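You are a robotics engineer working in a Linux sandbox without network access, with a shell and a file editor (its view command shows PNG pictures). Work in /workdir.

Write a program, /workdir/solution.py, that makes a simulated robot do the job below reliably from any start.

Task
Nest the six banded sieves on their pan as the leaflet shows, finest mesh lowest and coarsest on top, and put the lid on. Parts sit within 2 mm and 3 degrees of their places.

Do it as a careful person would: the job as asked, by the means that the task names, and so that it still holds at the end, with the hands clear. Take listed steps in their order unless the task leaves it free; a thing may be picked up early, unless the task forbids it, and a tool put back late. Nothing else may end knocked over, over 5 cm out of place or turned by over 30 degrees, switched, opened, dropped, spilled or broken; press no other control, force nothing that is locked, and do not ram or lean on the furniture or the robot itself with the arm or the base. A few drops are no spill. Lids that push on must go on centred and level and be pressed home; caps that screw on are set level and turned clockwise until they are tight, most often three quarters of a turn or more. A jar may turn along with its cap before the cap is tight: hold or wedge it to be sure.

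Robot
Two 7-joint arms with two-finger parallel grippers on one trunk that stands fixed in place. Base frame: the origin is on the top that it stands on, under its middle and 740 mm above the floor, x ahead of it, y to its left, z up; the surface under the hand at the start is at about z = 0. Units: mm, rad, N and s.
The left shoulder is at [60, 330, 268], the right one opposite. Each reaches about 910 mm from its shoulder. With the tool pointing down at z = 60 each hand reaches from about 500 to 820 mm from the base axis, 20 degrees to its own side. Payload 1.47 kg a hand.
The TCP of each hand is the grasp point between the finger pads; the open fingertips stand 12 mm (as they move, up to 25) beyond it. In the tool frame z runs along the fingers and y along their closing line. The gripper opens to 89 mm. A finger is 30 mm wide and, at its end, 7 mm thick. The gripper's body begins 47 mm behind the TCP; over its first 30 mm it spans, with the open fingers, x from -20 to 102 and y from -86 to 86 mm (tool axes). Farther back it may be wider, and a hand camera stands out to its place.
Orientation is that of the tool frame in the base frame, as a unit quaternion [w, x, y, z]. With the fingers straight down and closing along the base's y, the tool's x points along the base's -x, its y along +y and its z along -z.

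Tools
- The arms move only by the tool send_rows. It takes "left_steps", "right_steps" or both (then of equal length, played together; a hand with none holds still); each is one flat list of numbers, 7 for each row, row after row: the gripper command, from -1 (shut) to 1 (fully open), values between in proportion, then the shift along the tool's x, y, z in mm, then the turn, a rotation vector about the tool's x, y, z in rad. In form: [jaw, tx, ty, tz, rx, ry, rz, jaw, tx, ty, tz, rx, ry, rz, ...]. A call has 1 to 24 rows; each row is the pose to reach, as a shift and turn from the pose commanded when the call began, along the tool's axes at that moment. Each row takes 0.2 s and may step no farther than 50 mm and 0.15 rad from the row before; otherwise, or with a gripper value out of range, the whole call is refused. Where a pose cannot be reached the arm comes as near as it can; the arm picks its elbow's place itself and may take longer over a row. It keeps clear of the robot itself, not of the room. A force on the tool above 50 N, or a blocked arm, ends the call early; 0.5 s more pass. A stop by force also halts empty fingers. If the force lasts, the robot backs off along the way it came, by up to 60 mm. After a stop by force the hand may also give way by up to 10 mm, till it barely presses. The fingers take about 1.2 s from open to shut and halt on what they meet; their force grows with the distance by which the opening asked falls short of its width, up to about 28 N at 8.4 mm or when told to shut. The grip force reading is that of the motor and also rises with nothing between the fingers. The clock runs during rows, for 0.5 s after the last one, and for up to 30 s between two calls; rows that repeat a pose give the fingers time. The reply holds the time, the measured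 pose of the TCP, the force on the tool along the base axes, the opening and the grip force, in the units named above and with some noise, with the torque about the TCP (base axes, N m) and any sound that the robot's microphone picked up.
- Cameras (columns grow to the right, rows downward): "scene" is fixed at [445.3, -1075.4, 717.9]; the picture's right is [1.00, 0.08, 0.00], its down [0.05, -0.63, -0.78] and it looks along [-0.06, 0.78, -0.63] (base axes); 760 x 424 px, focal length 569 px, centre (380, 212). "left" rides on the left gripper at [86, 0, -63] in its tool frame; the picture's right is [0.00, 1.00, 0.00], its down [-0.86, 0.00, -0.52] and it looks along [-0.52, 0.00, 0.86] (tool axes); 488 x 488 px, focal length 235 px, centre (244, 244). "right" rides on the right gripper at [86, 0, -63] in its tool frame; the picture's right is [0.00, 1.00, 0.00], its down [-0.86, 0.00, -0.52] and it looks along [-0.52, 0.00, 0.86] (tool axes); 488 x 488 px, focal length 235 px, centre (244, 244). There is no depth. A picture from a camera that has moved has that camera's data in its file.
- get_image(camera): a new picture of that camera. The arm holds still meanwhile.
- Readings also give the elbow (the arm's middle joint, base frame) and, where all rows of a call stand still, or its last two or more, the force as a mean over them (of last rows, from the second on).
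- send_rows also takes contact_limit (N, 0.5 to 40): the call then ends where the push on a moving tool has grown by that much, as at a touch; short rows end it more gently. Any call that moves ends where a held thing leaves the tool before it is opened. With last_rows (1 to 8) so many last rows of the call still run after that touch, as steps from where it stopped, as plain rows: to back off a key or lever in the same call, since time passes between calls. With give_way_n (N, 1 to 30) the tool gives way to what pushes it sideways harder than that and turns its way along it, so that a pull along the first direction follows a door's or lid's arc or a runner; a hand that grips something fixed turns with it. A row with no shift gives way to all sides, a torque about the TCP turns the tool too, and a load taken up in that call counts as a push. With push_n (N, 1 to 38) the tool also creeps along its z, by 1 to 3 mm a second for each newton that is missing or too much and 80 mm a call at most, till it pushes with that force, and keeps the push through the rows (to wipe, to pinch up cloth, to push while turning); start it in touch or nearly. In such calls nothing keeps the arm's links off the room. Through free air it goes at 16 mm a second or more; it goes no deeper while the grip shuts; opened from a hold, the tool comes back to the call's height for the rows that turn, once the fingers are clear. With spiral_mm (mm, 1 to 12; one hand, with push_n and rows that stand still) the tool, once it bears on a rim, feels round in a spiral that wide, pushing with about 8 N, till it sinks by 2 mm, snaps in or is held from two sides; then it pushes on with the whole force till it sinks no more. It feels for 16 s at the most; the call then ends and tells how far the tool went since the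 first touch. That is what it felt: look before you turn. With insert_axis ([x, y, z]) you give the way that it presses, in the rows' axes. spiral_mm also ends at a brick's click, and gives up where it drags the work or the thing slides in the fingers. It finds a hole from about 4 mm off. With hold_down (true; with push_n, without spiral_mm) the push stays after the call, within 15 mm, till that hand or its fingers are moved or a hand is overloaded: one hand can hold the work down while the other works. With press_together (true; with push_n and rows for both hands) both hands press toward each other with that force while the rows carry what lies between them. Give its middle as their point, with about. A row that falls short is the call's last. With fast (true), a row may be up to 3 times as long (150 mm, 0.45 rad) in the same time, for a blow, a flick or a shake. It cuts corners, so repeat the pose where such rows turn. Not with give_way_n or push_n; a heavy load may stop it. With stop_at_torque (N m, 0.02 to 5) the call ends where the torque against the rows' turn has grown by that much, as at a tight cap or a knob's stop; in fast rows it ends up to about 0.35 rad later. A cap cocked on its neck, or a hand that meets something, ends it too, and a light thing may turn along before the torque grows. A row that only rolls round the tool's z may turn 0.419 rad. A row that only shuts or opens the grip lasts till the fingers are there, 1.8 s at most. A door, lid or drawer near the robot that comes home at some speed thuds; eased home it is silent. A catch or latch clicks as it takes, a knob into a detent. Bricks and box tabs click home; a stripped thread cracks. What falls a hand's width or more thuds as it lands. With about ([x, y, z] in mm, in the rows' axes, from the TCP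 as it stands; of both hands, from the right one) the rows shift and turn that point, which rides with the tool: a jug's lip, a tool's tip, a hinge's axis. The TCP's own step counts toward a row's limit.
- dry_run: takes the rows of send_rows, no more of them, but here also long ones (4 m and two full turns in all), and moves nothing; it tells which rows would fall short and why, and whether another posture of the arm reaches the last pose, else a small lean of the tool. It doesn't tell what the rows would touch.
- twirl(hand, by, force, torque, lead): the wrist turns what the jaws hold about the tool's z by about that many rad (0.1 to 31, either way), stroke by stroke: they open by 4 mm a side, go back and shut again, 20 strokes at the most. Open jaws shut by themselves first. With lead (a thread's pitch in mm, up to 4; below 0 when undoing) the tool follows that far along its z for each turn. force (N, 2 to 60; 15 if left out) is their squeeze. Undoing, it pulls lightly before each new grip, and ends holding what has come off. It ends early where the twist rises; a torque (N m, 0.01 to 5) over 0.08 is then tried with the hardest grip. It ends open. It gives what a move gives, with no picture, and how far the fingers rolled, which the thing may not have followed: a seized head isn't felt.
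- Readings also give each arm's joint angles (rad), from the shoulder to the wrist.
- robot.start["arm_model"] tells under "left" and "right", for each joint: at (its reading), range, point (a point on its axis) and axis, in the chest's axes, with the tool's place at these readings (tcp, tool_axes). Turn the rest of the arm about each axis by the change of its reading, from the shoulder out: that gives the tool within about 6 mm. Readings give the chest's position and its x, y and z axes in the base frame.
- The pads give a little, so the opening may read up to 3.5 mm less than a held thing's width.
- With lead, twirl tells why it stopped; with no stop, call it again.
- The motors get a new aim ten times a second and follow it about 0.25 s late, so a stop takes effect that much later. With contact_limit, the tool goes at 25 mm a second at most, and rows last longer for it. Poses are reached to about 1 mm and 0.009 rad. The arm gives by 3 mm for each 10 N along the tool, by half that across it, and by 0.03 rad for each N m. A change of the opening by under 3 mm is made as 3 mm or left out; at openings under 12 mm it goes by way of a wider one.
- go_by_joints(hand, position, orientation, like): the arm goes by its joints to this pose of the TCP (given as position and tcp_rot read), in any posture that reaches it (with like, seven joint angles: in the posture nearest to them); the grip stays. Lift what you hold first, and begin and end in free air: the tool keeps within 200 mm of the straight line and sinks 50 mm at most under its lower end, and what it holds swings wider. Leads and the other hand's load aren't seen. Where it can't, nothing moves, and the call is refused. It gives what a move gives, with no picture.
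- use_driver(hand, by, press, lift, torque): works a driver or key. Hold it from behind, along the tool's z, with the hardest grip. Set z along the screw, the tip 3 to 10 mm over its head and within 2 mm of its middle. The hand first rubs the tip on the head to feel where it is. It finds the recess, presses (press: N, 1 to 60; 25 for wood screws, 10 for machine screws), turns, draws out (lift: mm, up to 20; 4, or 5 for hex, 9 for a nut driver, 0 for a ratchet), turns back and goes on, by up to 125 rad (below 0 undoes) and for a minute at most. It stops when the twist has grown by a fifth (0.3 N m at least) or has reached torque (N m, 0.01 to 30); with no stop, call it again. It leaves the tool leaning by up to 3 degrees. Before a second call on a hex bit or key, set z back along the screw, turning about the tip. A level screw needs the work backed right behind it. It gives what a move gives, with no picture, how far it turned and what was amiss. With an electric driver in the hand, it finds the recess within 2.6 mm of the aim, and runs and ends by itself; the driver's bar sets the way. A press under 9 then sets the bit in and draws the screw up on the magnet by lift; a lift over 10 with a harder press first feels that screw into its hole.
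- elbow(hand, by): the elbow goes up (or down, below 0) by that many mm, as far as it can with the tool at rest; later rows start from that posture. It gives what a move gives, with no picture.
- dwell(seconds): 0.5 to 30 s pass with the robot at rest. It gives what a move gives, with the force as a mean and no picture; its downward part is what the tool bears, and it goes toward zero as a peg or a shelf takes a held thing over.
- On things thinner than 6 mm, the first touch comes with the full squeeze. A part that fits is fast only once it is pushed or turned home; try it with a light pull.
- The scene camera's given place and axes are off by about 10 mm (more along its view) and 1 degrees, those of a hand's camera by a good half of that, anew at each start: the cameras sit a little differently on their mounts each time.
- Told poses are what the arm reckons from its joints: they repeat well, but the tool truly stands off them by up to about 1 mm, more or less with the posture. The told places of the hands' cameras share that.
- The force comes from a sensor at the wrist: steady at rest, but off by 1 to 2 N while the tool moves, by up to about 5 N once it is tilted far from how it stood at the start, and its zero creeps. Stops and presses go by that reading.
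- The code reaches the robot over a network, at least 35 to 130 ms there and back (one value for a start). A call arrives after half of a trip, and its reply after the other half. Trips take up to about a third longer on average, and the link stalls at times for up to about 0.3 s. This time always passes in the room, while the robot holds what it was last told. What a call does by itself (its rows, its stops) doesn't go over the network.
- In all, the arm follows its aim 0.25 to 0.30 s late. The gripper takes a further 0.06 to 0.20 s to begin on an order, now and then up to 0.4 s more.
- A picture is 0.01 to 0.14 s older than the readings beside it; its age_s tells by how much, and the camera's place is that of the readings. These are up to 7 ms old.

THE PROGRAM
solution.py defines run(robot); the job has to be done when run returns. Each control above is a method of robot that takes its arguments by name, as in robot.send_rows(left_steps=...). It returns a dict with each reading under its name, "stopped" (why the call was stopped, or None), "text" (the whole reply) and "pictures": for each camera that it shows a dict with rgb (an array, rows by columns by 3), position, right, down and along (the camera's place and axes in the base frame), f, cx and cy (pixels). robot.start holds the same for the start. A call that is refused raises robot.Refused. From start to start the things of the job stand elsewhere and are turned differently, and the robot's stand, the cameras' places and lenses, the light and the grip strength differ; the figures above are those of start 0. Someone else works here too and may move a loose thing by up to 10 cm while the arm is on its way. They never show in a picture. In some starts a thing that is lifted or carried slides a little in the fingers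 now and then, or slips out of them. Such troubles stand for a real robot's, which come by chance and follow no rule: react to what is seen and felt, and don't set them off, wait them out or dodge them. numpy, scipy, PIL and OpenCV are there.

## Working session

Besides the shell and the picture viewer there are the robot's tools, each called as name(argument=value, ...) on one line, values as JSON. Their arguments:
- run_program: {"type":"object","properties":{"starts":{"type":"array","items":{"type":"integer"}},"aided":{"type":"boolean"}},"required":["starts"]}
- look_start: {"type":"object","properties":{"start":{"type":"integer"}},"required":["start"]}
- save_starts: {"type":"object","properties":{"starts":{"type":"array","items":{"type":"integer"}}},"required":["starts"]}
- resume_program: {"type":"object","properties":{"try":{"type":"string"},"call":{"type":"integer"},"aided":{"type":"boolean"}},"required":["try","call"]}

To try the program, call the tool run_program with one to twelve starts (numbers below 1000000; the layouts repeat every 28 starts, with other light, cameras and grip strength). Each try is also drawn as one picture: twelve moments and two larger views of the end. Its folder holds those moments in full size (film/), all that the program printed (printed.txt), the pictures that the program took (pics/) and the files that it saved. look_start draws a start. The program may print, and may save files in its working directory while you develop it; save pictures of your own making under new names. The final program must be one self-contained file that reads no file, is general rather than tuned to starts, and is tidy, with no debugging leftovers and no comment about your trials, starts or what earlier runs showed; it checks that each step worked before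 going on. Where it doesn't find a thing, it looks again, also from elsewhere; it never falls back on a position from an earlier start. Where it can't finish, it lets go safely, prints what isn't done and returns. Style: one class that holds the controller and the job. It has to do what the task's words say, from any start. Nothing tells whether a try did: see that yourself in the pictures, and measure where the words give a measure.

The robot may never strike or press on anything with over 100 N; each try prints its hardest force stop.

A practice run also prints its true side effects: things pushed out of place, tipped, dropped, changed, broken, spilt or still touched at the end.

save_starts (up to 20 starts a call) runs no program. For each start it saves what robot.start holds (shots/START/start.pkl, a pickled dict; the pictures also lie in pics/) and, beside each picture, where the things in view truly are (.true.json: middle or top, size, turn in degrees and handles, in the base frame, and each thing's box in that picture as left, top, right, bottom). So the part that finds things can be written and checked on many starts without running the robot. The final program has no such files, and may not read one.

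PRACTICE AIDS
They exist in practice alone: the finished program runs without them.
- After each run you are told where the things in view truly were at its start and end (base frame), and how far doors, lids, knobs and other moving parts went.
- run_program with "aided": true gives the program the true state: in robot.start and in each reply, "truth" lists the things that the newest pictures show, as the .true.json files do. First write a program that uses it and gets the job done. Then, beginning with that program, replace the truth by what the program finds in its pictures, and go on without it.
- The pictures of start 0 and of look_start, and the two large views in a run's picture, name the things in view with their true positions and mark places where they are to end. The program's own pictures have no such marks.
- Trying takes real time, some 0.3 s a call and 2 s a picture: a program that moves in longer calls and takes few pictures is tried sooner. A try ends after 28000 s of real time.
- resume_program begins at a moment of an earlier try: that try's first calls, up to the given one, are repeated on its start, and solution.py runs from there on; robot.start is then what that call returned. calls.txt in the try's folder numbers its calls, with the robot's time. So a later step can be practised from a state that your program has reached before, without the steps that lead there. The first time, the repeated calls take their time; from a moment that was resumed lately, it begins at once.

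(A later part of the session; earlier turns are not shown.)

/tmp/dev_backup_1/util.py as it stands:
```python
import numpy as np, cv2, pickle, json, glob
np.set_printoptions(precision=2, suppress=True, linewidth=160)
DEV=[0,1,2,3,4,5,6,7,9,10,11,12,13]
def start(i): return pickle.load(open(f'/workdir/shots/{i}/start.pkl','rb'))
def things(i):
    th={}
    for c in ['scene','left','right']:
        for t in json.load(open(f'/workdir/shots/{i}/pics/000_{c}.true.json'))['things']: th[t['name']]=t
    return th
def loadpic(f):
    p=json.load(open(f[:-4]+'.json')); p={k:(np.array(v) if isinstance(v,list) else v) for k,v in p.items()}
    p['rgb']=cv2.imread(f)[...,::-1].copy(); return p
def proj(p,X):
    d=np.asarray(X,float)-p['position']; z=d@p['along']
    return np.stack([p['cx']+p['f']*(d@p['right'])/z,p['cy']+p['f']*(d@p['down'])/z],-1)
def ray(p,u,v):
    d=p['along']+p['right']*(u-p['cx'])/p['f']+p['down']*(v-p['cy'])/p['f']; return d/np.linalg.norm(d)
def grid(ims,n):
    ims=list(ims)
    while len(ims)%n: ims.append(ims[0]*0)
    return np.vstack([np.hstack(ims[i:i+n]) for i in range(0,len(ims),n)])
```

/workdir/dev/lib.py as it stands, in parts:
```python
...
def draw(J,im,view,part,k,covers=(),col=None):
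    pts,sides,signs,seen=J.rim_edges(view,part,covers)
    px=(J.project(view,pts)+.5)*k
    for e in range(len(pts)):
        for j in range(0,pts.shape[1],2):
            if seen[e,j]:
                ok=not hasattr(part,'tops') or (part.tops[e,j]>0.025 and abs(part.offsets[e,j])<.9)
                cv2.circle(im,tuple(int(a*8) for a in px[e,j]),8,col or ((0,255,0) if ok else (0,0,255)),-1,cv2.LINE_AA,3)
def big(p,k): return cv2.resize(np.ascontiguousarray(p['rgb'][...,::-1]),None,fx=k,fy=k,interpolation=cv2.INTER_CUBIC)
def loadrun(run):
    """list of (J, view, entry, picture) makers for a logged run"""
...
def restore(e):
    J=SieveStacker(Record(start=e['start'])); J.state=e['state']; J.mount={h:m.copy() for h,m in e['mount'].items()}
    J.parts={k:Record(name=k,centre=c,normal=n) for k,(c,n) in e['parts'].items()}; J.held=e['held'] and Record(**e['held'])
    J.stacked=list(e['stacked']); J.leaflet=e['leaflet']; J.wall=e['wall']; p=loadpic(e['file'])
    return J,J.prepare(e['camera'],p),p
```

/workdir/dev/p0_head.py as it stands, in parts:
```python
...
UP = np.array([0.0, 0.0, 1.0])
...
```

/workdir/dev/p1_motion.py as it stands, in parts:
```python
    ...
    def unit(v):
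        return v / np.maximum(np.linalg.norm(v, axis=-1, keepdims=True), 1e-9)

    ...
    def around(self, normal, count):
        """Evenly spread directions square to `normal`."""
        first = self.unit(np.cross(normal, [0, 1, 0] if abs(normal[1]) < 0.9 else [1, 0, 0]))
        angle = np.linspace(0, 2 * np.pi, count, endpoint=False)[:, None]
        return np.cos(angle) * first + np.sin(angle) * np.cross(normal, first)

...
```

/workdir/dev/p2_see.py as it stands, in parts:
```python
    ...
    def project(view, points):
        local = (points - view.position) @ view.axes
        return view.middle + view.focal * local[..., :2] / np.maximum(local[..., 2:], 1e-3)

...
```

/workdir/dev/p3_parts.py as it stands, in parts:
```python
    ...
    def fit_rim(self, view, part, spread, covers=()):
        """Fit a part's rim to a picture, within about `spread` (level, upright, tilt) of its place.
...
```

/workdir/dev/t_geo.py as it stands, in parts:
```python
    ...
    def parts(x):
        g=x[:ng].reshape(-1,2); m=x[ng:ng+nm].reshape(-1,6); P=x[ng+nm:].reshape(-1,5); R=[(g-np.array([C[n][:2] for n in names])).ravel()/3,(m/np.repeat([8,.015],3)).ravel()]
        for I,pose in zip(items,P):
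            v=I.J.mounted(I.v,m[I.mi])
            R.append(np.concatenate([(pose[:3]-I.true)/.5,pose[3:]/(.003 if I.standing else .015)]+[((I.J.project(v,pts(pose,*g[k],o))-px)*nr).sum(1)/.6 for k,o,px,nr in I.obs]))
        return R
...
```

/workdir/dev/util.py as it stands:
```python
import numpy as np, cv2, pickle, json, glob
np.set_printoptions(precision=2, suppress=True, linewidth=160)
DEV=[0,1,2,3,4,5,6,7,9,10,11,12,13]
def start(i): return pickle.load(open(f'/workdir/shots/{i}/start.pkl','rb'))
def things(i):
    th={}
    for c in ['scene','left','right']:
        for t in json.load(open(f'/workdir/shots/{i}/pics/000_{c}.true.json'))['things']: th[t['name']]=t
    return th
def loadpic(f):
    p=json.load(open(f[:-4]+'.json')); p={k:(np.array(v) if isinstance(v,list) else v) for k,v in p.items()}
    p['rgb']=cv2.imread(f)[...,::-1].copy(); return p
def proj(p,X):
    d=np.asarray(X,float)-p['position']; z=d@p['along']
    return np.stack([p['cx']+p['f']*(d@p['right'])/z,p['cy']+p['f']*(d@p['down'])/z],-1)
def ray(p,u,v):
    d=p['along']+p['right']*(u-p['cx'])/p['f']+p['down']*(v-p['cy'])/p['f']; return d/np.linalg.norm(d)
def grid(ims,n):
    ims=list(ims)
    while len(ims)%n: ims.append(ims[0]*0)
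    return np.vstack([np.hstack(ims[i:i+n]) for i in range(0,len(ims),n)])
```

```bash
cd /workdir; for s in 68 61; do echo == $s; grep RESULT runs/013_start$s/log.txt; done; grep -B22 -A25 "Trouble" runs/013_start63/log.txt | cut -c1-230
```

```text
== 68
RESULT red 11.0 True miss [-0.35 -0.27  0.24] abs 0.41 tilt [-0.17 -0.1 ] (41.0, 0.0)
RESULT blue 11.0 True miss [ 0.1  -0.45 -0.38] abs -0.12 tilt [-0.19 -0.01] (71.0, 1.0)
RESULT yellow 11.0 True miss [-0.01 -0.52  0.15] abs -0.01 tilt [ 0.07 -0.09] (101.0, -3.0)
RESULT green 11.0 True miss [-0.29 -0.2  -0.21] abs -0.04 tilt [-0.19  0.05] (131.0, 0.5)
RESULT white 11.0 True miss [-0.37 -0.87  0.  ] abs -0.15 tilt [-0.02  0.21] (161.0, 0.5)
RESULT black 11.0 True miss [ 0.31 -0.16  0.73] abs 0.61 tilt [0.27 0.89] (192.0, 4.5)
RESULT lid 11.0 True miss [-0.3   0.42  0.64] abs 1.29 tilt [ 0.24 -0.  ] (219.0, -4.0)
== 61
RESULT red 11.0 True miss [-0.97  0.3   0.26] abs 0.36 tilt [-0.07 -0.1 ] (41.0, -0.5)
RESULT blue 11.0 True miss [-0.32 -0.04 -0.49] abs -0.15 tilt [0.16 0.22] (71.0, 0.0)
RESULT yellow 11.0 True miss [0.15 0.75 0.44] abs 0.29 tilt [-0.01 -0.43] (102.0, -2.0)
RESULT green 11.0 True miss [-0.57  0.41  0.18] abs 0.50 tilt [ 0.36 -0.47] (132.0, -2.5)
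RESULT white 11.0 True miss [-0.21  0.07 -0.29] abs 0.25 tilt [ 0.46 -0.43] (162.0, -0.5)
RESULT black 11.0 True miss [-0.13 -0.4   0.02] abs 0.37 tilt [ 0.46 -0.49] (192.0, -1.5)
RESULT lid 11.0 True miss [-0.89  0.84  0.51] abs 0.94 tilt [ 0.31 -0.3 ] (219.0, 6.0)
    PRESSED blue 5.6 -0.32 [0.06 0.07]
 #76 t125.5 send r p[320.9, -269.3, 96.3] q[-0.006, 0.827, 0.562, 0.002] F[0.1, 0.7, -1.4] o4.9 J[ 0.26 -0.49 -0.04  2.92 -0.01  0.71 -0.96]  
 #77 t127.6 send r p[321.4, -269.6, 91.7] q[-0.006, 0.827, 0.562, 0.001] F[-1.6, 0.3, 3.1] o4.9 J[ 0.26 -0.47 -0.04  2.92 -0.01  0.69 -0.96]  
    PRESSED blue 5.6 -0.05 [ 0.12 -0.09]
 #78 t129.4 send r p[319.8, -272.9, 97.4] q[-0.003, 0.847, 0.532, 0.004] F[-0.2, 0.5, -1.4] o4.9 J[ 0.24 -0.5  -0.03  2.92 -0.01  0.72 -0.91]  
 #79 t131.4 send r p[319.9, -272.7, 91.5] q[-0.004, 0.846, 0.533, 0.003] F[-1.8, 0.2, 3.0] o4.9 J[ 0.24 -0.48 -0.03  2.93 -0.01  0.69 -0.91]  
    PRESSED blue -4.0 -0.51 [ 0.1  -0.02]
    release blue c[ 274.89 -249.97   89.32] tilt[ 0.13 -0.11] seen 0.00 found 0.00 TRUE [276.0, -250.0, 103.0] tilt 0 err [ -1.15   0.07 -32.68]
 #80 t133.3 send r p[319.8, -272.7, 91.5] q[-0.004, 0.846, 0.533, 0.003] F[-0.1, 0.6, -0.2] o23.9 J[ 0.24 -0.48 -0.03  2.93 -0.01  0.69 -0.91]  
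 #81 t135.1 send r p[319.1, -272.4, 161.0] q[-0.004, 0.846, 0.533, 0.003] F[-0.1, 0.5, -0.3] o23.9 J[ 0.24 -0.67 -0.03  2.82 -0.01  0.99 -0.9 ]  
 #82 look right
    note blue c[ 275.11 -249.57   89.99] tilt[0.13 0.06] seen 0.88 found 1.00 TRUE [275.0, -250.0, 71.0] tilt 0 err [ 0.07  0.41 -0.01]
RESULT blue 11.0 True miss [0.32 0.38 0.15] abs -0.01 tilt [0.13 0.06] (71.0, -1.5)
PLAN yellow ('right', array([ 0., 50.,  2.]), np.float64(1.4), np.float64(1.4), 70) 0.2s
 #83 t137.6 go_b r p[425.3, -117.0, 109.9] q[0.002, 0.996, 0.087, -0.002] F[-0.1, 0.3, 0.1] o23.9 J[ 0.47  0.03  0.06  2.38 -0.01  0.74  0.36] JERR 0.06  
 #84 look right
    note yellow c[ 425.98 -182.18   37.78] tilt[ 0.17 -0.09] seen 0.88 found 1.00 TRUE [426.0, -182.0, 19.0] tilt 0 err [-0.08 -0.15 -0.22]
 #85 t139.0 send r p[417.1, -133.7, 74.0] q[-0.001, 0.996, 0.087, 0.003] F[-0.2, 0.5, 0.0] o23.9 J[ 0.45  0.06  0.05  2.47 -0.    0.6   0.33]  
 #86 look right
    note yellow c[ 419.86 -249.78   37.66] tilt[0.09 0.15] seen 0.68 found 0.87 TRUE [420.0, -250.0, 19.0] tilt 0 err [-0.17  0.18 -0.34]
 #87 t143.8 send r p[411.1, -200.4, 39.2] q[-0.002, 0.996, 0.087, -0.003] F[0.0, 0.6, -0.1] o23.9 J[ 0.36  0.08 -0.01  2.59  0.02  0.48  0.16]  
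 #88 t145.4 send r p[411.1, -200.3, 39.1] q[-0.002, 0.996, 0.087, -0.003] F[0.0, 0.6, -0.1] o0.0 J[ 0.36  0.08 -0.01  2.59  0.02  0.48  0.16]  
Trouble: the fingers missed the yellow part.
 #89 t146.8 send r p[411.1, -200.3, 39.1] q[-0.002, 0.996, 0.087, -0.003] F[-0.1, 0.7, -0.1] o23.9 J[ 0.36  0.08 -0.01  2.59  0.02  0.48  0.16]  
 #90 t149.4 send r p[411.1, -199.9, 84.6] q[-0.002, 0.996, 0.087, -0.003] F[-0.1, 0.7, -0.2] o23.9 J[ 0.36 -0.06 -0.01  2.57  0.01  0.63  0.17]  
PLAN yellow ('right', array([ 0., 50.,  2.]), np.float64(1.6), np.float64(1.4), 70) 0.2s
 #91 t150.6 go_b r p[420.5, -199.1, 109.7] q[0.0, 1.0, -0.001, 0.001] F[0.1, 0.7, -0.2] o23.9 J[ 0.35 -0.1  -0.    2.52 -0.    0.71  0.35] JERR 0.03  
 #92 look right
    note yellow c[ 422.32 -277.45   37.85] tilt[ 0.12 -0.06] seen 1.00 found 1.00 TRUE [423.0, -278.0, 19.0] tilt 0 err [-0.72  0.57 -0.15]
 #93 t152.0 send r p[422.1, -228.0, 74.2] q[0.0, 1.0, 0.0, -0.002] F[0.0, 0.6, -0.1] o23.9 J[ 0.31 -0.02 -0.04  2.57  0.    0.59  0.27]  
 #94 look right
    note yellow c[ 422.52 -277.47   37.73] tilt[ 0.12 -0.02] seen 0.81 found 1.00 TRUE [423.0, -278.0, 19.0] tilt 0 err [-0.52  0.53 -0.27]
 #95 t154.8 send r p[422.1, -228.1, 39.4] q[0.0, 1.0, 0.0, -0.002] F[0.1, 0.7, -0.2] o23.9 J[ 0.31  0.08 -0.04  2.59  0.01  0.48  0.27]  
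 #96 t156.4 send r p[422.7, -227.3, 39.4] q[0.0, 1.0, 0.0, -0.002] F[-0.1, 0.8, 0.2] o5.2 J[ 0.31  0.08 -0.04  2.58  0.01  0.48  0.27]  
 #97 t158.4 send r p[422.2, -227.6, 109.5] q[-0.001, 1.0, 0.0, -0.002] F[-0.1, 0.7, -1.4] o5.2 J[ 0.31 -0.12 -0.04  2.54 -0.    0.72  0.28]  
 #98 t159.7 go_b r p[329.4, -207.6, 190.5] q[0.001, 1.0, -0.006, -0.001] F[0.2, 0.7, -1.3] o5.2 J[ 0.41 -0.57  0.02  2.67  0.01  1.04  0.43] JERR 0.02  
 #99 t160.8 go_b r p[266.4, -200.7, 172.1] q[-0.001, 0.996, 0.087, 0.001] F[-0.2, 0.8, -1.1] o5.2 J[ 0.56 -0.79  0.01  2.85  0.01  1.08  0.38] JERR 0.01  
 #100 t161.9 dwel r p[266.8, -200.6, 172.2] q[-0.001, 0.996, 0.086, 0.001] F[0.0, 0.8, -1.5] o5.2 J[ 0.56 -0.79  0.01  2.85  0.01  1.08  0.38]  
 #101 look right
    held yellow c[ 273.97 -249.62  170.35] tilt[-0.18 -0.35] seen 0.00 found 0.00 TRUE [274.0, -250.0, 151.0] tilt 0 err [0.03 0.5  0.35]
      in tool [-1.34 49.52  1.76] [-0.12  0.21]
    note blue c[ 275.05 -249.4    90.05] tilt[0.13 0.05] seen 0.40 found 1.00 TRUE [275.0, -250.0, 71.0] tilt 0 err [0.01 0.58 0.05]
 #102 t163.5 send r p[267.0, -200.0, 152.9] q[0.004, 0.996, 0.086, -0.001] F[-0.2, 0.6, -1.6] o5.2 J[ 0.55 -0.75  0.01  2.89  0.    1.01  0.39]  
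 #103 look right
    held yellow c[ 274.61 -249.38  151.38] tilt[-0.04  0.19] seen 0.00 found 0.00 TRUE [275.0, -250.0, 133.0] tilt 0 err [-0.38  0.55 -0.62]
      in tool [-0.96 49.94  1.91] [-0.16  0.25]
    note blue c[ 275.34 -249.38   90.09] tilt[0.13 0.05] seen 0.35 found 0.99 TRUE [275.0, -250.0, 71.0] tilt 0 err [0.3  0.61 0.09]
 #104 t164.8 send r p[268.0, -200.3, 141.0] q[0.004, 0.996, 0.086, -0.001] F[0.1, 0.7, -1.5] o5.2 J[ 0.55 -0.72  0.01  2.91  0.    0.96  0.39]  
```

```bash
cd /workdir; grep "RESULT lid" runs/013_*/log.txt; for s in 66 57 69; do echo == $s; grep -B8 -A8 "Trouble" runs/013_start$s/log.txt | cut -c1-200; done
```

```text
runs/013_start56/log.txt:RESULT lid 11.0 False miss [0.28 0.23 1.27] abs 1.17 tilt [ 0.17 -0.39] (219.0, 8.0)
runs/013_start57/log.txt:RESULT lid 11.0 True miss [ 0.2   0.13 -0.94] abs -0.63 tilt [-0.1  -0.31] (219.0, -2.5)
runs/013_start58/log.txt:RESULT lid 11.0 False miss [ 0.66 -0.35  1.22] abs 1.10 tilt [-0.18  0.06] (219.0, 7.5)
runs/013_start59/log.txt:RESULT lid 11.0 True miss [ 0.82 -0.31 -0.13] abs 0.00 tilt [0.23 0.26] (219.0, 5.0)
runs/013_start60/log.txt:RESULT lid 11.0 True miss [ 0.64  0.05 -0.97] abs -0.73 tilt [ 0.   -0.03] (219.0, -2.5)
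runs/013_start61/log.txt:RESULT lid 11.0 True miss [-0.89  0.84  0.51] abs 0.94 tilt [ 0.31 -0.3 ] (219.0, 6.0)
runs/013_start62/log.txt:RESULT lid 11.0 True miss [ 0.13 -0.6  -0.2 ] abs 0.33 tilt [ 0.25 -0.07] (219.0, 4.0)
runs/013_start63/log.txt:RESULT lid 11.0 True miss [-0.31  0.03 -0.16] abs -0.43 tilt [0.06 0.13] (219.0, 4.0)
runs/013_start65/log.txt:RESULT lid 11.0 False miss [ 0.09 -0.08  0.98] abs 1.57 tilt [0.06 0.07] (219.0, -9.5)
runs/013_start66/log.txt:RESULT lid 11.0 False miss [0.3  0.07 1.31] abs 1.51 tilt [-0.17  0.15] (219.0, 1.5)
runs/013_start68/log.txt:RESULT lid 11.0 True miss [-0.3   0.42  0.64] abs 1.29 tilt [ 0.24 -0.  ] (219.0, -4.0)
runs/013_start69/log.txt:RESULT lid 11.0 False miss [ 0.27 -0.26  0.86] abs 0.67 tilt [ 0.09 -0.08] (219.0, -11.0)
== 66
    mount right [ -0.73   3.89 -15.6 ] [-0.28  0.08  0.12] [('pan', 0.2), ('black', 0.9), ('blue', 0.9), ('green', 0.1), ('pan', 0.7), ('black', 0.6), ('pan', 0.7), ('black', 0.5), ('pan', 0.4), ('bla
PLAN red ('right', array([  0., -50.,   2.]), np.float64(1.8), np.float64(2.2), 70) 0.1s
 #37 t67.0 send r p[273.2, -124.3, 122.8] q[0.001, 0.816, -0.578, 0.0] F[-0.1, 0.0, -0.2] o24.5 J[ 0.75 -0.44  0.02  2.79  0.01  0.79  1.99]  
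 #38 t69.9 go_b r p[410.1, -411.6, 110.1] q[0.002, 0.985, -0.173, 0.001] F[-0.2, 0.1, 0.0] o24.5 J[-0.22 -0.17 -0.01  2.61 -0.01  0.71  0.13] JERR 0.01  
 #39 look right
    note red c[ 435.71 -354.65   38.26] tilt[-0.05 -0.08] seen 0.92 found 0.98 TRUE [436.0, -354.0, 19.0] tilt 0 err [-0.27 -0.62  0.26]
 #40 t71.2 send r p[419.0, -401.1, 74.3] q[-0.004, 0.985, -0.174, 0.0] F[-0.1, 0.2, -0.1] o24.5 J[-0.2  -0.06  0.    2.61  0.01  0.59  0.14]  
 #41 look right
Trouble: the red part isn't where it was.
 #42 t74.5 go_b r p[381.7, -600.2, 320.9] q[0.0, 0.939, -0.343, 0.0] F[0.0, 0.1, 0.0] o24.5 J[-0.67 -0.2  -0.02  1.99 -0.01  1.35  0.01] JERR 0.03  
 #43 look right
    note red c[ 458.88 -401.8    38.  ] tilt[0. 0.] seen 0.00 found 0.00 TRUE [459.0, -401.0, 19.0] tilt 0 err [-0.12 -0.8   0.  ]
PLAN red ('right', array([  0., -50.,   2.]), np.float64(4.1), np.float64(2.2), 70) 0.1s
 #44 t76.9 go_b r p[427.0, -439.7, 109.5] q[0.002, 0.939, -0.343, -0.001] F[-0.1, 0.3, 0.0] o24.5 J[-0.3  -0.09  0.01  2.52 -0.    0.72  0.41] JERR 0.01  
 #45 look right
    note red c[ 458.48 -401.4    37.76] tilt[-0.05 -0.17] seen 0.85 found 0.97 TRUE [459.0, -401.0, 19.0] tilt 0 err [-0.51 -0.34 -0.24]
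 #46 t79.0 send r p[426.1, -440.0, 74.4] q[-0.004, 0.939, -0.343, 0.002] F[-0.1, 0.2, 0.0] o24.5 J[-0.3  -0.01  0.01  2.56  0.01  0.59  0.4 ]  
== 57
    mount right [ 1.83  3.33 -0.7 ] [ 0.32 -0.18 -0.16] [('red', 1.0), ('yellow', 0.2), ('white', 0.2), ('red', 0.8), ('red', 1.2), ('red', 0.4), ('red', 1.0)]
PLAN red ('right', array([ 0., 50.,  2.]), np.float64(1.5), np.float64(2.5), 70) 0.1s
 #30 t57.7 send r p[345.1, -419.7, 122.9] q[0.001, -0.407, 0.914, -0.001] F[-0.1, 0.3, -0.2] o24.0 J[-0.33 -0.43  0.03  2.79  0.02  0.79  1.99]  
 #31 t59.9 go_b r p[382.1, -385.4, 110.4] q[0.0, 0.907, -0.421, 0.001] F[-0.2, 0.3, 0.0] o24.0 J[-0.16 -0.29 -0.01  2.71 -0.01  0.72  0.7 ] JERR 0.01  
 #32 look right
    note red c[ 343.5  -416.69   37.99] tilt[0.09 0.08] seen 0.86 found 1.00 TRUE [344.0, -417.0, 19.0] tilt 0 err [-0.53  0.28 -0.01]
 #33 t61.2 send r p[381.0, -384.4, 73.0] q[0.001, 0.906, -0.423, -0.001] F[0.3, 0.2, -0.1] o24.0 J[-0.16 -0.18 -0.01  2.75 -0.01  0.58  0.71]  
 #34 look right
Trouble: the red part isn't where it was.
 #35 t63.7 go_b r p[178.5, -605.2, 321.3] q[-0.002, 0.836, -0.548, 0.001] F[-0.1, 0.5, 0.1] o24.0 J[-1.16 -0.61 -0.01  2.32  0.    1.44 -0.  ] JERR 0.01  
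 #36 look right
    note red c[ 291.79 -358.2    38.  ] tilt[0. 0.] seen 0.00 found 0.00 TRUE [292.0, -356.0, 19.0] tilt 0 err [-0.21 -2.2   0.  ]
PLAN red ('right', array([ 0., 50.,  2.]), np.float64(2.2), np.float64(2.4), 70) 0.1s
 #37 t67.1 go_b r p[340.8, -349.0, 109.4] q[-0.001, 0.767, -0.641, 0.001] F[0.0, -0.1, 0.0] o24.0 J[-0.07 -0.47  0.    2.86  0.01  0.75  1.32] JERR 0.01  
 #38 look right
    note red c[ 291.2  -355.47   38.21] tilt[ 0.11 -0.03] seen 0.84 found 1.00 TRUE [292.0, -356.0, 19.0] tilt 0 err [-0.84  0.54  0.21]
 #39 t68.4 send r p[340.3, -347.2, 74.3] q[0.001, 0.767, -0.642, -0.001] F[0.0, 0.0, 0.1] o24.0 J[-0.07 -0.35  0.01  2.89  0.01  0.6   1.33]  
== 69
    note blue c[ 274.86 -250.84   90.5 ] tilt[ 0.32 -0.33] seen 0.85 found 0.97 TRUE [275.0, -250.0, 72.0] tilt 1 err [-0.24 -0.73 -0.5 ]
RESULT blue 11.0 True miss [-0.32 -0.01  0.59] abs 0.50 tilt [ 0.32 -0.33] (72.0, -5.5)
PLAN yellow ('right', array([  0., -50.,   2.]), np.float64(2.7), np.float64(1.6), 70) 0.2s
 #85 t139.8 go_b r p[268.7, -448.2, 110.2] q[-0.002, 0.966, 0.259, 0.0] F[-0.7, 0.4, 0.0] o24.1 J[-0.49 -0.67 -0.03  2.98 -0.02  0.84 -1.02] JERR 0.03  
 #86 look right
    note yellow c[ 255.4  -403.98   37.98] tilt[0.01 0.23] seen 0.90 found 0.95 TRUE [256.0, -404.0, 19.0] tilt 0 err [-0.6  -0.05 -0.02]
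 #87 t141.3 send r p[280.7, -446.7, 74.0] q[0.003, 0.966, 0.26, 0.002] F[-0.7, 0.2, 0.1] o24.1 J[-0.47 -0.49 -0.02  3.   -0.02  0.63 -1.  ]  
 #88 look right
Trouble: the yellow part isn't where it was.
 #89 t144.0 go_b r p[428.1, -532.5, 310.3] q[0.001, 0.969, 0.247, 0.002] F[-0.5, 0.4, -0.2] o24.1 J[-0.45 -0.2  -0.04  2.02 -0.01  1.32 -0.99] JERR 0.05  
 #90 look right
    note yellow c[ 330.43 -426.57   38.  ] tilt[0. 0.] seen 0.00 found 0.00 TRUE [332.0, -425.0, 19.0] tilt 0 err [-1.57 -1.57  0.  ]
PLAN yellow ('right', array([ 0., 50.,  2.]), np.float64(1.4), np.float64(1.4), 70) 0.2s
 #91 t148.1 go_b r p[355.5, -383.0, 109.8] q[0.002, 0.966, -0.257, 0.0] F[-0.6, 0.3, 0.0] o24.1 J[-0.18 -0.39  0.01  2.8   0.    0.73  0.34] JERR 0.01  
 #92 look right
    note yellow c[ 332.32 -425.42   38.14] tilt[0.05 0.18] seen 0.85 found 1.00 TRUE [332.0, -425.0, 19.0] tilt 0 err [ 0.3  -0.48  0.14]
 #93 t149.6 send r p[357.4, -381.8, 73.8] q[0.002, 0.967, -0.256, 0.0] F[-0.8, 0.4, 0.0] o24.1 J[-0.18 -0.27  0.01  2.83  0.    0.58  0.35]  
```

```bash
cd /workdir; for s in 58 60; do echo == $s; grep -B10 -A12 "Trouble" runs/013_start$s/log.txt | cut -c1-220; done
```

```text
== 58
 #202 t308.8 go_b r p[550.5, -230.1, 277.1] q[0.001, 0.993, 0.122, -0.002] F[-0.1, 0.1, 0.3] o42.0 J[ 0.26  0.08 -0.06  1.8   0.    1.26 -0.04] JERR 0.05  
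 #203 t310.6 go_b r p[735.4, -283.9, 108.7] q[-0.001, 1.0, -0.002, 0.001] F[-0.1, 0.0, -0.1] o42.0 J[ 0.07  0.85 -0.01  1.13  0.01  1.16  0.07] JERR 0.01  
 #204 look right
    note lid c[ 731.47 -296.47   11.14] tilt[-0.08 -0.02] seen 1.00 found 1.00 TRUE [731.0, -296.0, 17.0] tilt 0 err [ 0.47 -0.47 -0.36]
 #205 t312.1 send r p[731.1, -296.3, 74.0] q[-0.001, 1.0, -0.002, 0.001] F[0.2, -0.2, 0.0] o42.0 J[ 0.06  0.87 -0.01  1.2   0.01  1.07  0.04]  
 #206 look right
    note lid c[ 731.12 -296.39   10.8 ] tilt[-0.08 -0.01] seen 0.81 found 1.00 TRUE [731.0, -296.0, 17.0] tilt 0 err [ 0.12 -0.39 -0.7 ]
 #207 t314.8 send r p[730.8, -296.4, 39.2] q[-0.001, 1.0, -0.002, 0.001] F[-0.2, 0.0, 0.3] o42.0 J[ 0.06  0.92 -0.01  1.22  0.01  1.    0.04]  
 #208 t316.4 send r p[731.0, -296.6, 39.4] q[0.004, 1.0, -0.001, -0.003] F[-0.5, 0.0, 0.1] o22.1 J[ 0.06  0.93 -0.02  1.2   0.01  1.02  0.05]  
 #209 t318.1 send r p[730.3, -297.1, 109.3] q[0.004, 1.0, -0.001, -0.002] F[0.2, 0.1, 0.2] o0.0 J[ 0.06  0.83 -0.02  1.16  0.01  1.15  0.05] stopped in row 6 (right hand): the held thing left the tool; 
Trouble: the lid part slipped out of the fingers.
 #210 t319.5 send r p[730.5, -297.1, 109.6] q[0.004, 1.0, -0.001, -0.002] F[0.0, -0.1, 0.0] o24.0 J[ 0.06  0.83 -0.02  1.16  0.01  1.15  0.05]  
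 #211 look right
    note lid c[ 730.39 -303.69   11.  ] tilt[0. 0.] seen 0.00 found 0.00 TRUE [731.0, -303.0, 17.0] tilt 0 err [-0.61 -0.69 -0.5 ]
PLAN lid ('right', array([ 0. ,  0. , 28.5]), np.float64(1.4), np.float64(1.4), 70) 0.1s
 #212 t321.5 send r p[730.5, -297.1, 109.6] q[0.004, 1.0, -0.001, -0.002] F[0.0, 0.1, 0.0] o42.0 J[ 0.06  0.83 -0.02  1.16  0.01  1.15  0.05]  
 #213 t322.4 go_b r p[730.0, -302.2, 109.1] q[-0.002, 1.0, 0.0, 0.001] F[-0.1, 0.3, 0.2] o42.0 J[ 0.05  0.82 -0.01  1.18  0.01  1.14  0.04] JERR 0.01  
 #214 look right
    note lid c[ 730.43 -303.97   10.82] tilt[-0.04  0.01] seen 1.00 found 1.00 TRUE [731.0, -303.0, 17.0] tilt 0 err [-0.58 -0.97 -0.68]
 #215 t323.7 send r p[730.1, -305.2, 73.7] q[0.003, 1.0, -0.001, 0.0] F[-0.2, 0.1, 0.2] o42.0 J[ 0.05  0.87 -0.02  1.21  0.01  1.07  0.04]  
 #216 look right
    note lid c[ 730.5  -303.54   10.83] tilt[-0.02  0.  ] seen 0.82 found 1.00 TRUE [731.0, -303.0, 17.0] tilt 0 err [-0.5  -0.54 -0.67]
 #217 t326.4 send r p[730.7, -303.8, 39.0] q[-0.001, 1.0, 0.0, -0.002] F[-0.2, 0.2, 0.2] o42.0 J[ 0.05  0.92 -0.01  1.21  0.01  1.01  0.03]  
 #218 t328.0 send r p[730.7, -303.8, 39.1] q[-0.001, 1.0, 0.0, -0.002] F[0.0, 0.0, 0.4] o21.6 J[ 0.05  0.92 -0.01  1.22  0.01  1.01  0.03]  
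 #219 t329.7 send r p[730.9, -303.4, 108.9] q[-0.001, 1.0, -0.001, -0.002] F[-0.4, 0.2, 0.2] o0.0 J[ 0.05  0.83 -0.01  1.16  0.01  1.15  0.03] stopped in row 6 (right hand): the held thing left the tool; 
Trouble: the lid part slipped out of the fingers.
 #220 t331.3 send r p[731.1, -303.3, 109.2] q[-0.001, 1.0, -0.001, -0.002] F[-0.3, 0.1, 0.1] o24.0 J[ 0.05  0.83 -0.01  1.16  0.01  1.15  0.03]  
 #221 look right
    note lid c[ 731.25 -303.15   11.  ] tilt[0. 0.] seen 0.00 found 0.00 TRUE [732.0, -303.0, 17.0] tilt 0 err [-0.75 -0.15 -0.5 ]
PLAN lid ('right', array([ 0. ,  0. , 28.5]), np.float64(1.5), np.float64(1.4), 70) 0.1s
 #222 t333.3 send r p[731.1, -303.3, 109.2] q[-0.001, 1.0, -0.001, -0.002] F[-0.3, 0.1, 0.3] o42.0 J[ 0.05  0.83 -0.01  1.16  0.01  1.15  0.03]  
 #223 look right
    note lid c[ 731.16 -303.16   10.76] tilt[-0.04  0.  ] seen 1.00 found 1.00 TRUE [732.0, -303.0, 17.0] tilt 0 err [-0.84 -0.16 -0.74]
 #224 t334.6 send r p[731.4, -303.1, 72.9] q[-0.001, 1.0, 0.0, -0.002] F[-0.2, -0.1, 0.3] o42.0 J[ 0.05  0.88 -0.01  1.19  0.01  1.08  0.03]  
 #225 look right
    note lid c[ 731.44 -303.07   11.  ] tilt[-0.03  0.  ] seen 0.81 found 1.00 TRUE [732.0, -303.0, 17.0] tilt 0 err [-0.56 -0.07 -0.5 ]
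 #226 t337.3 send r p[730.9, -303.6, 39.3] q[0.002, 1.0, -0.001, 0.003] F[0.0, 0.0, 0.2] o42.0 J[ 0.05  0.91 -0.02  1.23  0.01  0.99  0.04]  
 #227 t338.9 send r p[730.9, -303.6, 39.4] q[0.002, 1.0, -0.001, 0.003] F[0.3, -0.1, 0.3] o21.6 J[ 0.05  0.91 -0.02  1.23  0.01  0.99  0.04]  
== 60
 #213 t333.4 go_b r p[362.1, -631.1, 181.3] q[0.0, 0.956, -0.293, 0.001] F[0.1, 0.2, -0.3] o42.0 J[-0.77 -0.09 -0.01  2.28  0.    0.95 -0.19] JERR 0.02  
 #214 t334.5 go_b r p[386.4, -674.8, 109.3] q[-0.001, 0.94, -0.34, -0.001] F[-0.2, 0.2, 0.0] o42.0 J[-0.78  0.18 -0.04  2.19  0.01  0.78 -0.13] JERR 0.04  
 #215 look right
    note lid c[ 388.7  -666.16   10.88] tilt[-0.03  0.07] seen 1.00 found 1.00 TRUE [388.0, -666.0, 17.0] tilt 0 err [ 0.7  -0.16 -0.62]
 #216 t336.7 send r p[387.9, -667.8, 73.2] q[0.002, 0.94, -0.34, 0.003] F[0.3, 0.2, -0.2] o42.0 J[-0.76  0.24 -0.04  2.24  0.01  0.66 -0.11]  
 #217 look right
    note lid c[ 388.45 -666.19   10.84] tilt[-0.05  0.13] seen 0.80 found 1.00 TRUE [388.0, -666.0, 17.0] tilt 0 err [ 0.44 -0.18 -0.66]
 #218 t339.4 send r p[388.8, -665.8, 39.6] q[0.002, 0.94, -0.34, 0.003] F[0.2, 0.2, -0.2] o42.0 J[-0.76  0.31 -0.04  2.25  0.02  0.57 -0.11]  
 #219 t341.0 send r p[388.7, -665.5, 39.4] q[0.0, 0.94, -0.34, 0.0] F[0.1, 0.4, -0.2] o21.7 J[-0.76  0.32 -0.04  2.25  0.02  0.58 -0.12]  
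 #220 t342.6 send r p[388.5, -665.7, 110.6] q[0.001, 0.94, -0.34, 0.001] F[0.1, 0.2, -0.4] o0.0 J[-0.75  0.16 -0.04  2.21  0.01  0.77 -0.11] stopped in row 6 (right hand): the held thing left the tool; 
Trouble: the lid part slipped out of the fingers.
 #221 t344.1 send r p[388.7, -665.8, 110.7] q[0.001, 0.94, -0.34, 0.001] F[0.0, 0.1, -0.5] o23.9 J[-0.75  0.16 -0.04  2.21  0.01  0.77 -0.11]  
 #222 look right
    note lid c[ 383.19 -660.14   11.  ] tilt[0. 0.] seen 0.00 found 0.00 TRUE [383.0, -660.0, 17.0] tilt 0 err [ 0.19 -0.14 -0.5 ]
PLAN lid ('right', array([ 0. ,  0. , 28.5]), np.float64(1.4), np.float64(1.4), 70) 0.1s
 #223 t346.1 send r p[388.8, -665.8, 110.7] q[0.001, 0.94, -0.34, 0.001] F[-0.1, 0.2, -0.5] o42.0 J[-0.75  0.16 -0.04  2.21  0.01  0.77 -0.11]  
 #224 t347.0 go_b r p[383.2, -659.9, 109.7] q[0.001, 0.941, -0.34, 0.001] F[0.2, -0.1, -0.4] o42.0 J[-0.75  0.14 -0.05  2.24  0.01  0.76 -0.11] JERR 0.05  
 #225 look right
    note lid c[ 383.45 -660.25   10.9 ] tilt[-0.04  0.07] seen 1.00 found 1.00 TRUE [383.0, -660.0, 17.0] tilt 0 err [ 0.44 -0.24 -0.6 ]
 #226 t348.3 send r p[383.2, -660.1, 73.0] q[0.001, 0.94, -0.34, 0.0] F[0.2, 0.3, -0.2] o42.0 J[-0.75  0.22 -0.05  2.27  0.02  0.66 -0.11]  
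 #227 look right
    note lid c[ 383.47 -660.01   10.92] tilt[-0.07  0.13] seen 0.80 found 1.00 TRUE [383.0, -660.0, 17.0] tilt 0 err [ 0.46  0.   -0.58]
 #228 t351.1 send r p[383.1, -660.3, 39.1] q[0.001, 0.94, -0.34, 0.0] F[0.1, 0.1, -0.1] o42.0 J[-0.75  0.3  -0.05  2.28  0.02  0.57 -0.12]  
```

```bash
cd /workdir; for s in 56 57 58 59 60 61 62 63 65 66 68 69; do echo -n "$s lid: "; grep "PRESSED lid" runs/013_start$s/log.txt | awk '{printf "%s:%s ", $3,$4}'; echo -n " | black: ";  grep "PRESSED black" runs/013_start$s/log.txt | awk '{printf "%s ", $4}'; echo; grep "held lid" -A1 runs/013_start$s/log.txt | grep "in tool" | tr '\n' ' '; echo; done; grep -h "RESULT" runs/013_*/log.txt | grep -v lid | sed 's/\[/ /g; s/\]/ /g' | awk '{print $8}' | sort -n | tr '\n' ' '
```

```text
56 lid: None:0.80 -8.4:0.80 5.6:0.80 5.6:0.70 5.6:0.70 -2.8:0.80  | black: 0.70 0.26 0.34 0.99 1.05 -0.58 
      in tool [-1.02 -0.11 28.26] [0.37 0.36]       in tool [-0.51 -0.24 28.1 ] [0.37 0.93] 
57 lid: None:-0.82 -8.4:-1.02 5.6:-0.92 5.6:-0.82 5.6:-1.02 -18.5:-1.02  | black: 1.17 -0.32 -0.27 -0.02 -0.04 -0.90 
      in tool [ 0.01 -0.24 28.45] [0.24 0.13]       in tool [ 0.22 -0.27 28.11] [0.25 0.12] 
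58 lid: None:0.54 -8.4:0.64 5.6:0.44 5.6:0.44 5.6:0.34 -4.0:0.54  | black: 1.20 0.47 1.54 0.27 -0.21 -0.21 
      in tool [ 0.31 -0.08 28.17] [0.32 0.31]       in tool [ 0.09 -0.28 28.39] [0.32 0.4 ] 
59 lid: None:1.05 -8.4:-0.64 5.6:-0.74 5.6:-0.44 5.6:-0.55 -14.1:-0.54  | black: 0.87 0.57 0.79 -0.07 0.12 0.35 
      in tool [-1.32 -0.26 29.37] [ 0.58 -1.05]       in tool [-1.01 -0.27 29.42] [ 0.6  -1.05] 
60 lid: None:-0.51 -8.4:-0.61 5.6:-0.61 5.6:-0.61 5.6:-0.61 -17.2:-0.51  | black: 1.25 0.36 1.10 1.14 -0.57 -0.67 
      in tool [ 0.12  0.11 31.83] [-0.05 -0.12]       in tool [ 0.14  0.   31.77] [-0.07 -0.13] 
61 lid: None:0.39 -8.4:0.29 5.6:0.19 5.6:0.09 5.6:0.19 -5.6:-0.01  | black: 1.41 0.54 1.46 1.65 1.42 0.59 
      in tool [-0.29  0.03 29.18] [ 0.18 -0.12]       in tool [-0.35  0.32 28.98] [0.78 0.09] 
62 lid: None:2.66 -8.4:1.76 5.6:1.66 5.6:2.06 5.6:2.06 -13.6:-0.74  | black: 1.16 0.55 -0.07 0.97 1.23 -0.03 
      in tool [-0.71  0.1  28.97] [-0.06 -0.01]       in tool [-0.81 -0.09 28.7 ] [-0.    0.03] 
63 lid: None:0.01 -8.4:0.21 5.6:0.31 5.6:0.01 5.6:0.01 -2.1:0.11  | black: 0.44 0.75 0.17 0.70 1.01 0.25 
      in tool [-0.04 -0.07 28.74] [0.38 0.13]       in tool [ 0.25 -0.35 28.26] [0.45 0.05] 
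65 lid: None:0.57 -8.4:0.27 5.6:0.37 5.6:0.37 5.6:0.27 -19.7:0.17  | black: -0.60 0.21 -0.76 -0.03 0.21 -0.84 
      in tool [-0.37 -0.35 28.62] [-0.07 -0.12]       in tool [-0.63 -0.56 28.23] [-0.07 -0.11] 
66 lid: None:0.42 -8.4:0.42 5.6:0.62 5.6:0.52 5.6:0.52 -19.7:0.52  | black: 0.92 0.56 0.84 0.92 -0.74 -0.40 
      in tool [ 0.33  0.36 28.68] [ 0.08 -0.29]       in tool [ 0.23  0.17 28.87] [ 0.08 -0.36] 
68 lid: None:0.49 -8.4:0.39 5.6:0.39 5.6:0.29 5.6:0.29 -2.8:0.19  | black: 0.14 0.84 -0.17 0.43 0.35 0.50 
      in tool [ 0.16 -0.02 28.18] [0.13 0.13]       in tool [-0.07  0.25 28.26] [0.14 0.18] 
69 lid: None:1.08 -8.4:1.08 5.6:1.18 5.6:1.08 5.6:1.08 -0.0:0.98  | black: 0.32 0.61 1.08 0.48 -0.55 -0.65 
      in tool [-0.2  -0.48 28.24] [-0.25  0.37]       in tool [-0.14 -0.2  28.81] [-0.25  0.34] 
-0.92 -0.75 -0.68 -0.64 -0.63 -0.49 -0.48 -0.46 -0.45 -0.38 -0.36 -0.36 -0.34 -0.33 -0.32 -0.3 -0.29 -0.28 -0.24 -0.21 -0.16 -0.16 -0.16 -0.14 -0.14 -0.13 -0.13 -0.11 -0.11 -0.09 -0.05 -0.04 -0.04 -0.03 -0.02 -0.02 0. 0.02 0.06 0.08 0.1 0.13 0.13 0.14 0.15 0.15 0.15 0.16 0.18 0.18 0.21 0.22 0.23 0.24 0.26 0.31 0.31 0.31 0.32 0.32 0.33 0.37 0.39 0.4 0.42 0.43 0.44 0.51 0.55 0.59 0.62 0.73 
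```

View /workdir/runs/013_start66/film.png

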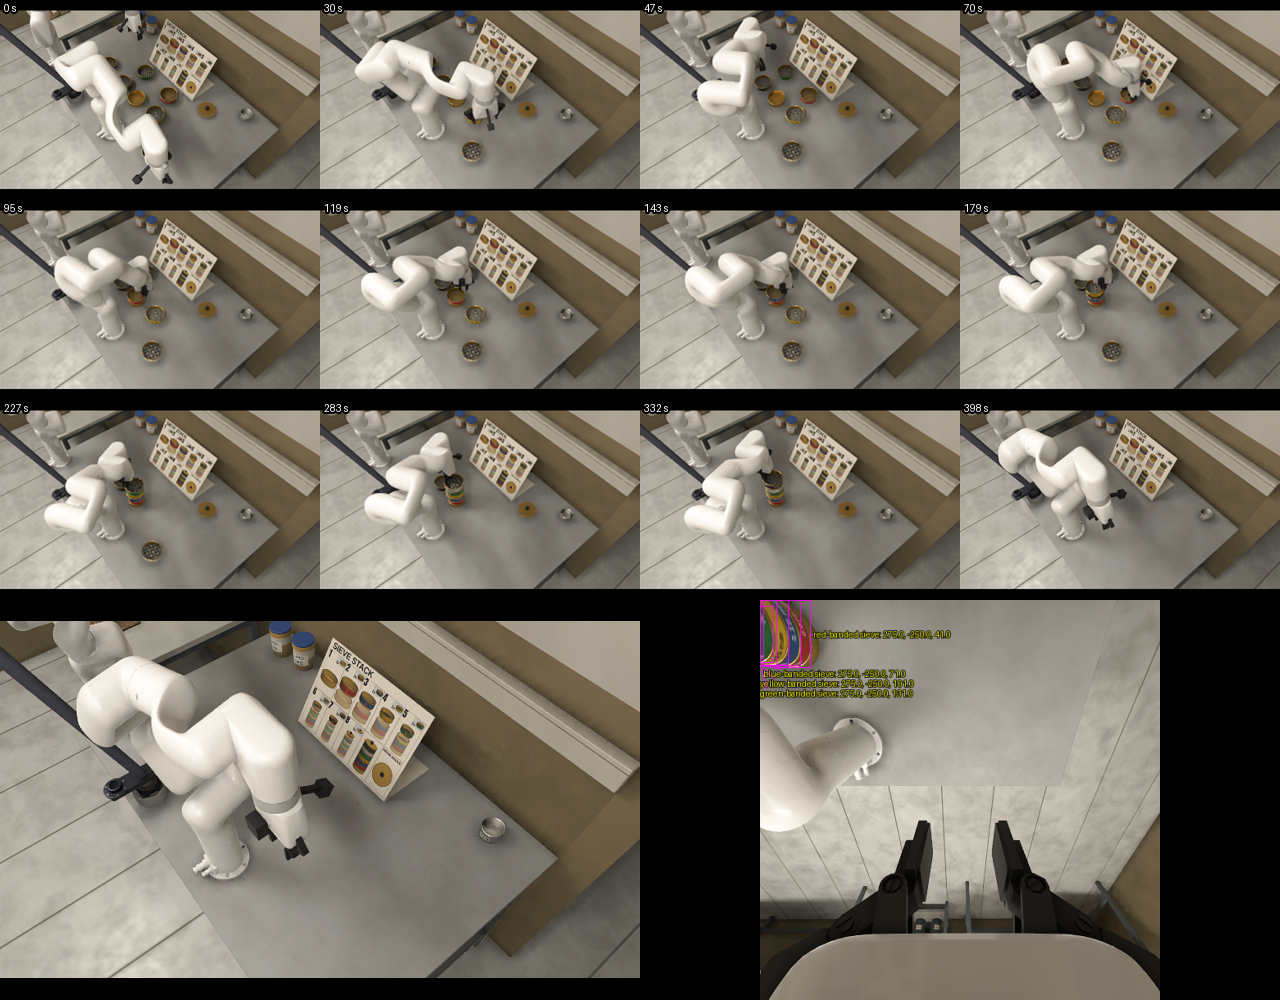

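```bash
cd /workdir; cat dev/lib.py; cat dev/t_lid.py; ls runs/013_start66/pics | tail -5
```

```text
import time,sys,os
exec(open('/workdir/dev/util.py').read())
exec(''.join(open(f).read() for f in sorted(glob.glob('/workdir/dev/p[0-9]_*.py'))))
def short(n): return n.split('-')[0] if 'banded' in n else n.split()[-1]
def true_leaflet(t):
    a=np.radians(t['yaw']); e=np.array([np.cos(a),np.sin(a),0]); n=np.array([-e[1],e[0],0])
    return Record(origin=np.array([*t['centre'][:2],0])-96.5*n,back=n,across=e)
def fresh(i):
    s=start(i); J=SieveStacker(Record(start=s)); J.state=dict(s); return J,s
def true_parts(i):
    P={}
    th=things(i)
    if i==1: th['small sieve pan']={'centre':[225,-200,15]}
    for n,t in th.items():
        k=short(n)
        if k in ORDER: P[k]=Record(name=k,centre=np.array([*t['centre'][:2],HEIGHT[k]]),normal=UP)
    return P
def draw(J,im,view,part,k,covers=(),col=None):
    pts,sides,signs,seen=J.rim_edges(view,part,covers)
    px=(J.project(view,pts)+.5)*k
    for e in range(len(pts)):
        for j in range(0,pts.shape[1],2):
            if seen[e,j]:
                ok=not hasattr(part,'tops') or (part.tops[e,j]>0.025 and abs(part.offsets[e,j])<.9)
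                cv2.circle(im,tuple(int(a*8) for a in px[e,j]),8,col or ((0,255,0) if ok else (0,0,255)),-1,cv2.LINE_AA,3)
def big(p,k): return cv2.resize(np.ascontiguousarray(p['rgb'][...,::-1]),None,fx=k,fy=k,interpolation=cv2.INTER_CUBIC)
def loadrun(run):
    """list of (J, view, entry, picture) makers for a logged run"""
    d=pickle.load(open(f'/workdir/runs/{run}/log.pkl','rb'))
    files=sorted(f for f in glob.glob(f'/workdir/runs/{run}/pics/*.png') if not os.path.basename(f).startswith('000_'))
    assert len(files)>=len(d['log']),(len(files),len(d['log']))
    for e,f in zip(d['log'],files[len(files)-len(d['log']):]):
        assert f.endswith(e['camera']+'.png'); e['file']=f; e['start']=d['start']
        e['true']={short(t['name']):t for t in e['truth'] or []}
    return d['log']
def restore(e):
    J=SieveStacker(Record(start=e['start'])); J.state=e['state']; J.mount={h:m.copy() for h,m in e['mount'].items()}
    J.parts={k:Record(name=k,centre=c,normal=n) for k,(c,n) in e['parts'].items()}; J.held=e['held'] and Record(**e['held'])
    J.stacked=list(e['stacked']); J.leaflet=e['leaflet']; J.wall=e['wall']; p=loadpic(e['file'])
    return J,J.prepare(e['camera'],p),p
exec(open('dev/lib.py').read())
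from collections import defaultdict
S=defaultdict(list)
for d in sorted(glob.glob('runs/010_*')+glob.glob('runs/008_*')):
    L=loadrun(os.path.basename(d))
    for e in L:
        t=e['true'].get('lid')
        if not t or t['tilt']>1 or e['camera'] not in ('left','right') or not e['mount'][e['camera']].any(): continue
        c=np.array(t['centre']); pos=np.array(e['state'][e['camera']+'_position'])
        if np.hypot(*(pos-c)[:2])>8: continue
        held=e['held'] and e['held']['name']=='lid'
        kind='held' if held else ('table%d'%(pos[2]>90) if c[2]<20 else 'stack')
        J,v,p=restore(e); c=c-6.5*UP
        if c[2]<12: c[2]=10
        if kind=='stack': c[2]-=.3
        S[kind].append((J,v,c,p))
pickle.dump({k:[(vars(v),c,p['rgb']) for J,v,c,p in s] for k,s in S.items()},open('/tmp/lid.pkl','wb'))
for k,s in S.items():
    R=[];E_=[]
    for J,v,c,p in s:
        fit=J.fit_rim(v,Record(name='lid',centre=c,normal=UP),(2,2,.003))
        r=J.unit((v.position-c)*[1,1,0]); E_.append([(fit.centre-c)@r,(fit.centre-c)[2]])
        pts,side,_,seen=J.rim_edges(v,fit,()); ang=np.degrees(np.arccos(np.clip(J.around(UP,120)@r,-1,1)))
        mm=np.linalg.norm(pts[0]-v.position,axis=1)/v.focal
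        R.append([np.nanmedian(np.where((ang>=a)&(ang<a+20),fit.offsets[0],np.nan)) for a in range(0,180,20)])
    print(k,len(s),'err toward camera, z',np.mean(E_,0),np.std(E_,0),'resid px near..far',np.nanmean(R,0))
J,v,c,p=S['held'][0]; im=big(p,3); cv2.imwrite('/tmp/a.png',im[200:1100])
278_right.png
280_right.json
280_right.png
299_right.json
299_right.png
```

```bash
cd /workdir; cat > dev/t_lid2.py <<'E'
exec(open('dev/lib.py').read())
np.set_printoptions(precision=2,suppress=True,linewidth=200)
ims=[]
for d in sorted(glob.glob('runs/013_*')):
    L=loadrun(os.path.basename(d)); e=L[-1]
    J,v,p=restore(e); part=J.parts['lid']
    fit=J.fit_rim(v,part,(4,2,.003))
    r=J.unit((v.position-fit.centre)*[1,1,0]); o=J.around(UP,120); ang=np.degrees(np.arctan2(np.cross(r,o)[:,2],o@r))
    ideal=Record(name='lid',centre=np.r_[fit.centre[:2],213.],normal=UP)
    print(d[-2:],'z %.2f'%(fit.centre[2]-213),'black %.2f'%(J.parts['black'].centre[2]-210),'found %.2f'%fit.found,np.array([np.nanmedian(np.where((ang>=a)&(ang<a+30),fit.offsets[0],np.nan)) for a in range(-180,180,30)]))
    if d[-2:] in ('57','60','66','58'):
        im=big(p,5); draw(J,im,v,fit,5); c=(J.project(v,fit.centre)*5).astype(int); ims.append(im[c[1]-420:c[1]+420,c[0]-440:c[0]+440])
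cv2.imwrite('/tmp/a.png',np.vstack([np.hstack(ims[:2]),np.hstack(ims[2:])]))
E
python3 dev/t_lid2.py 2>&1 | grep -v Warn
```

```text
56 z 1.17 black -0.10 found 1.00 [-0.23  0.01  0.39  0.06 -0.24 -0.1   0.26 -0.07 -0.19  0.29  0.14 -0.08]
57 z -0.63 black 0.31 found 1.00 [ 0.   -0.04  0.14 -0.18 -0.11  0.11  0.12  0.   -0.04 -0.01  0.03  0.03]
58 z 1.09 black -0.12 found 1.00 [-0.6  -0.43  0.29  0.41  0.08 -0.05  0.06 -0.15 -0.22  0.33  0.57  0.12]
59 z -0.03 black 0.13 found 0.93 [-0.04  0.73  0.78 -0.06 -0.44 -0.19  0.15  0.74  0.26 -0.02 -0.34 -0.42]
60 z -0.73 black 0.24 found 1.00 [-0.11 -0.19  0.12 -0.05  0.1   0.02 -0.12  0.05  0.01  0.02 -0.01  0.02]
61 z 0.93 black 0.42 found 0.86 [-0.05 -0.5  -0.55  0.    1.15  0.95 -0.05 -0.48 -0.31  0.29  0.72  0.59]
62 z 0.34 black 0.54 found 1.00 [ 0.27  0.07 -0.13 -0.29  0.17  0.22  0.23 -0.13 -0.15 -0.03  0.06  0.15]
63 z -0.41 black -0.27 found 0.96 [ 0.1   0.89  0.32 -0.39 -0.17  0.07  0.04  0.13  0.09  0.03 -0.23 -0.22]
65 z 1.57 black 0.60 found 0.96 [-0.9  -0.07  0.24  0.07 -0.1   0.19  0.06 -0.19  0.03  0.73  0.37 -0.53]
66 z 1.51 black 0.21 found 1.00 [-0.37  0.55  0.69  0.11 -0.21  0.02  0.21 -0.13  0.03  0.24 -0.02 -0.33]
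68 z 1.33 black 0.65 found 0.99 [-0.03 -0.18 -0.15 -0.09  0.25  0.33 -0.01 -0.61 -0.31  0.72  0.45  0.09]
69 z 0.63 black -0.19 found 0.93 [-0.14  0.72  0.8  -0.03 -0.41  0.07  0.25  0.    0.07  0.14 -0.3  -0.55]
```

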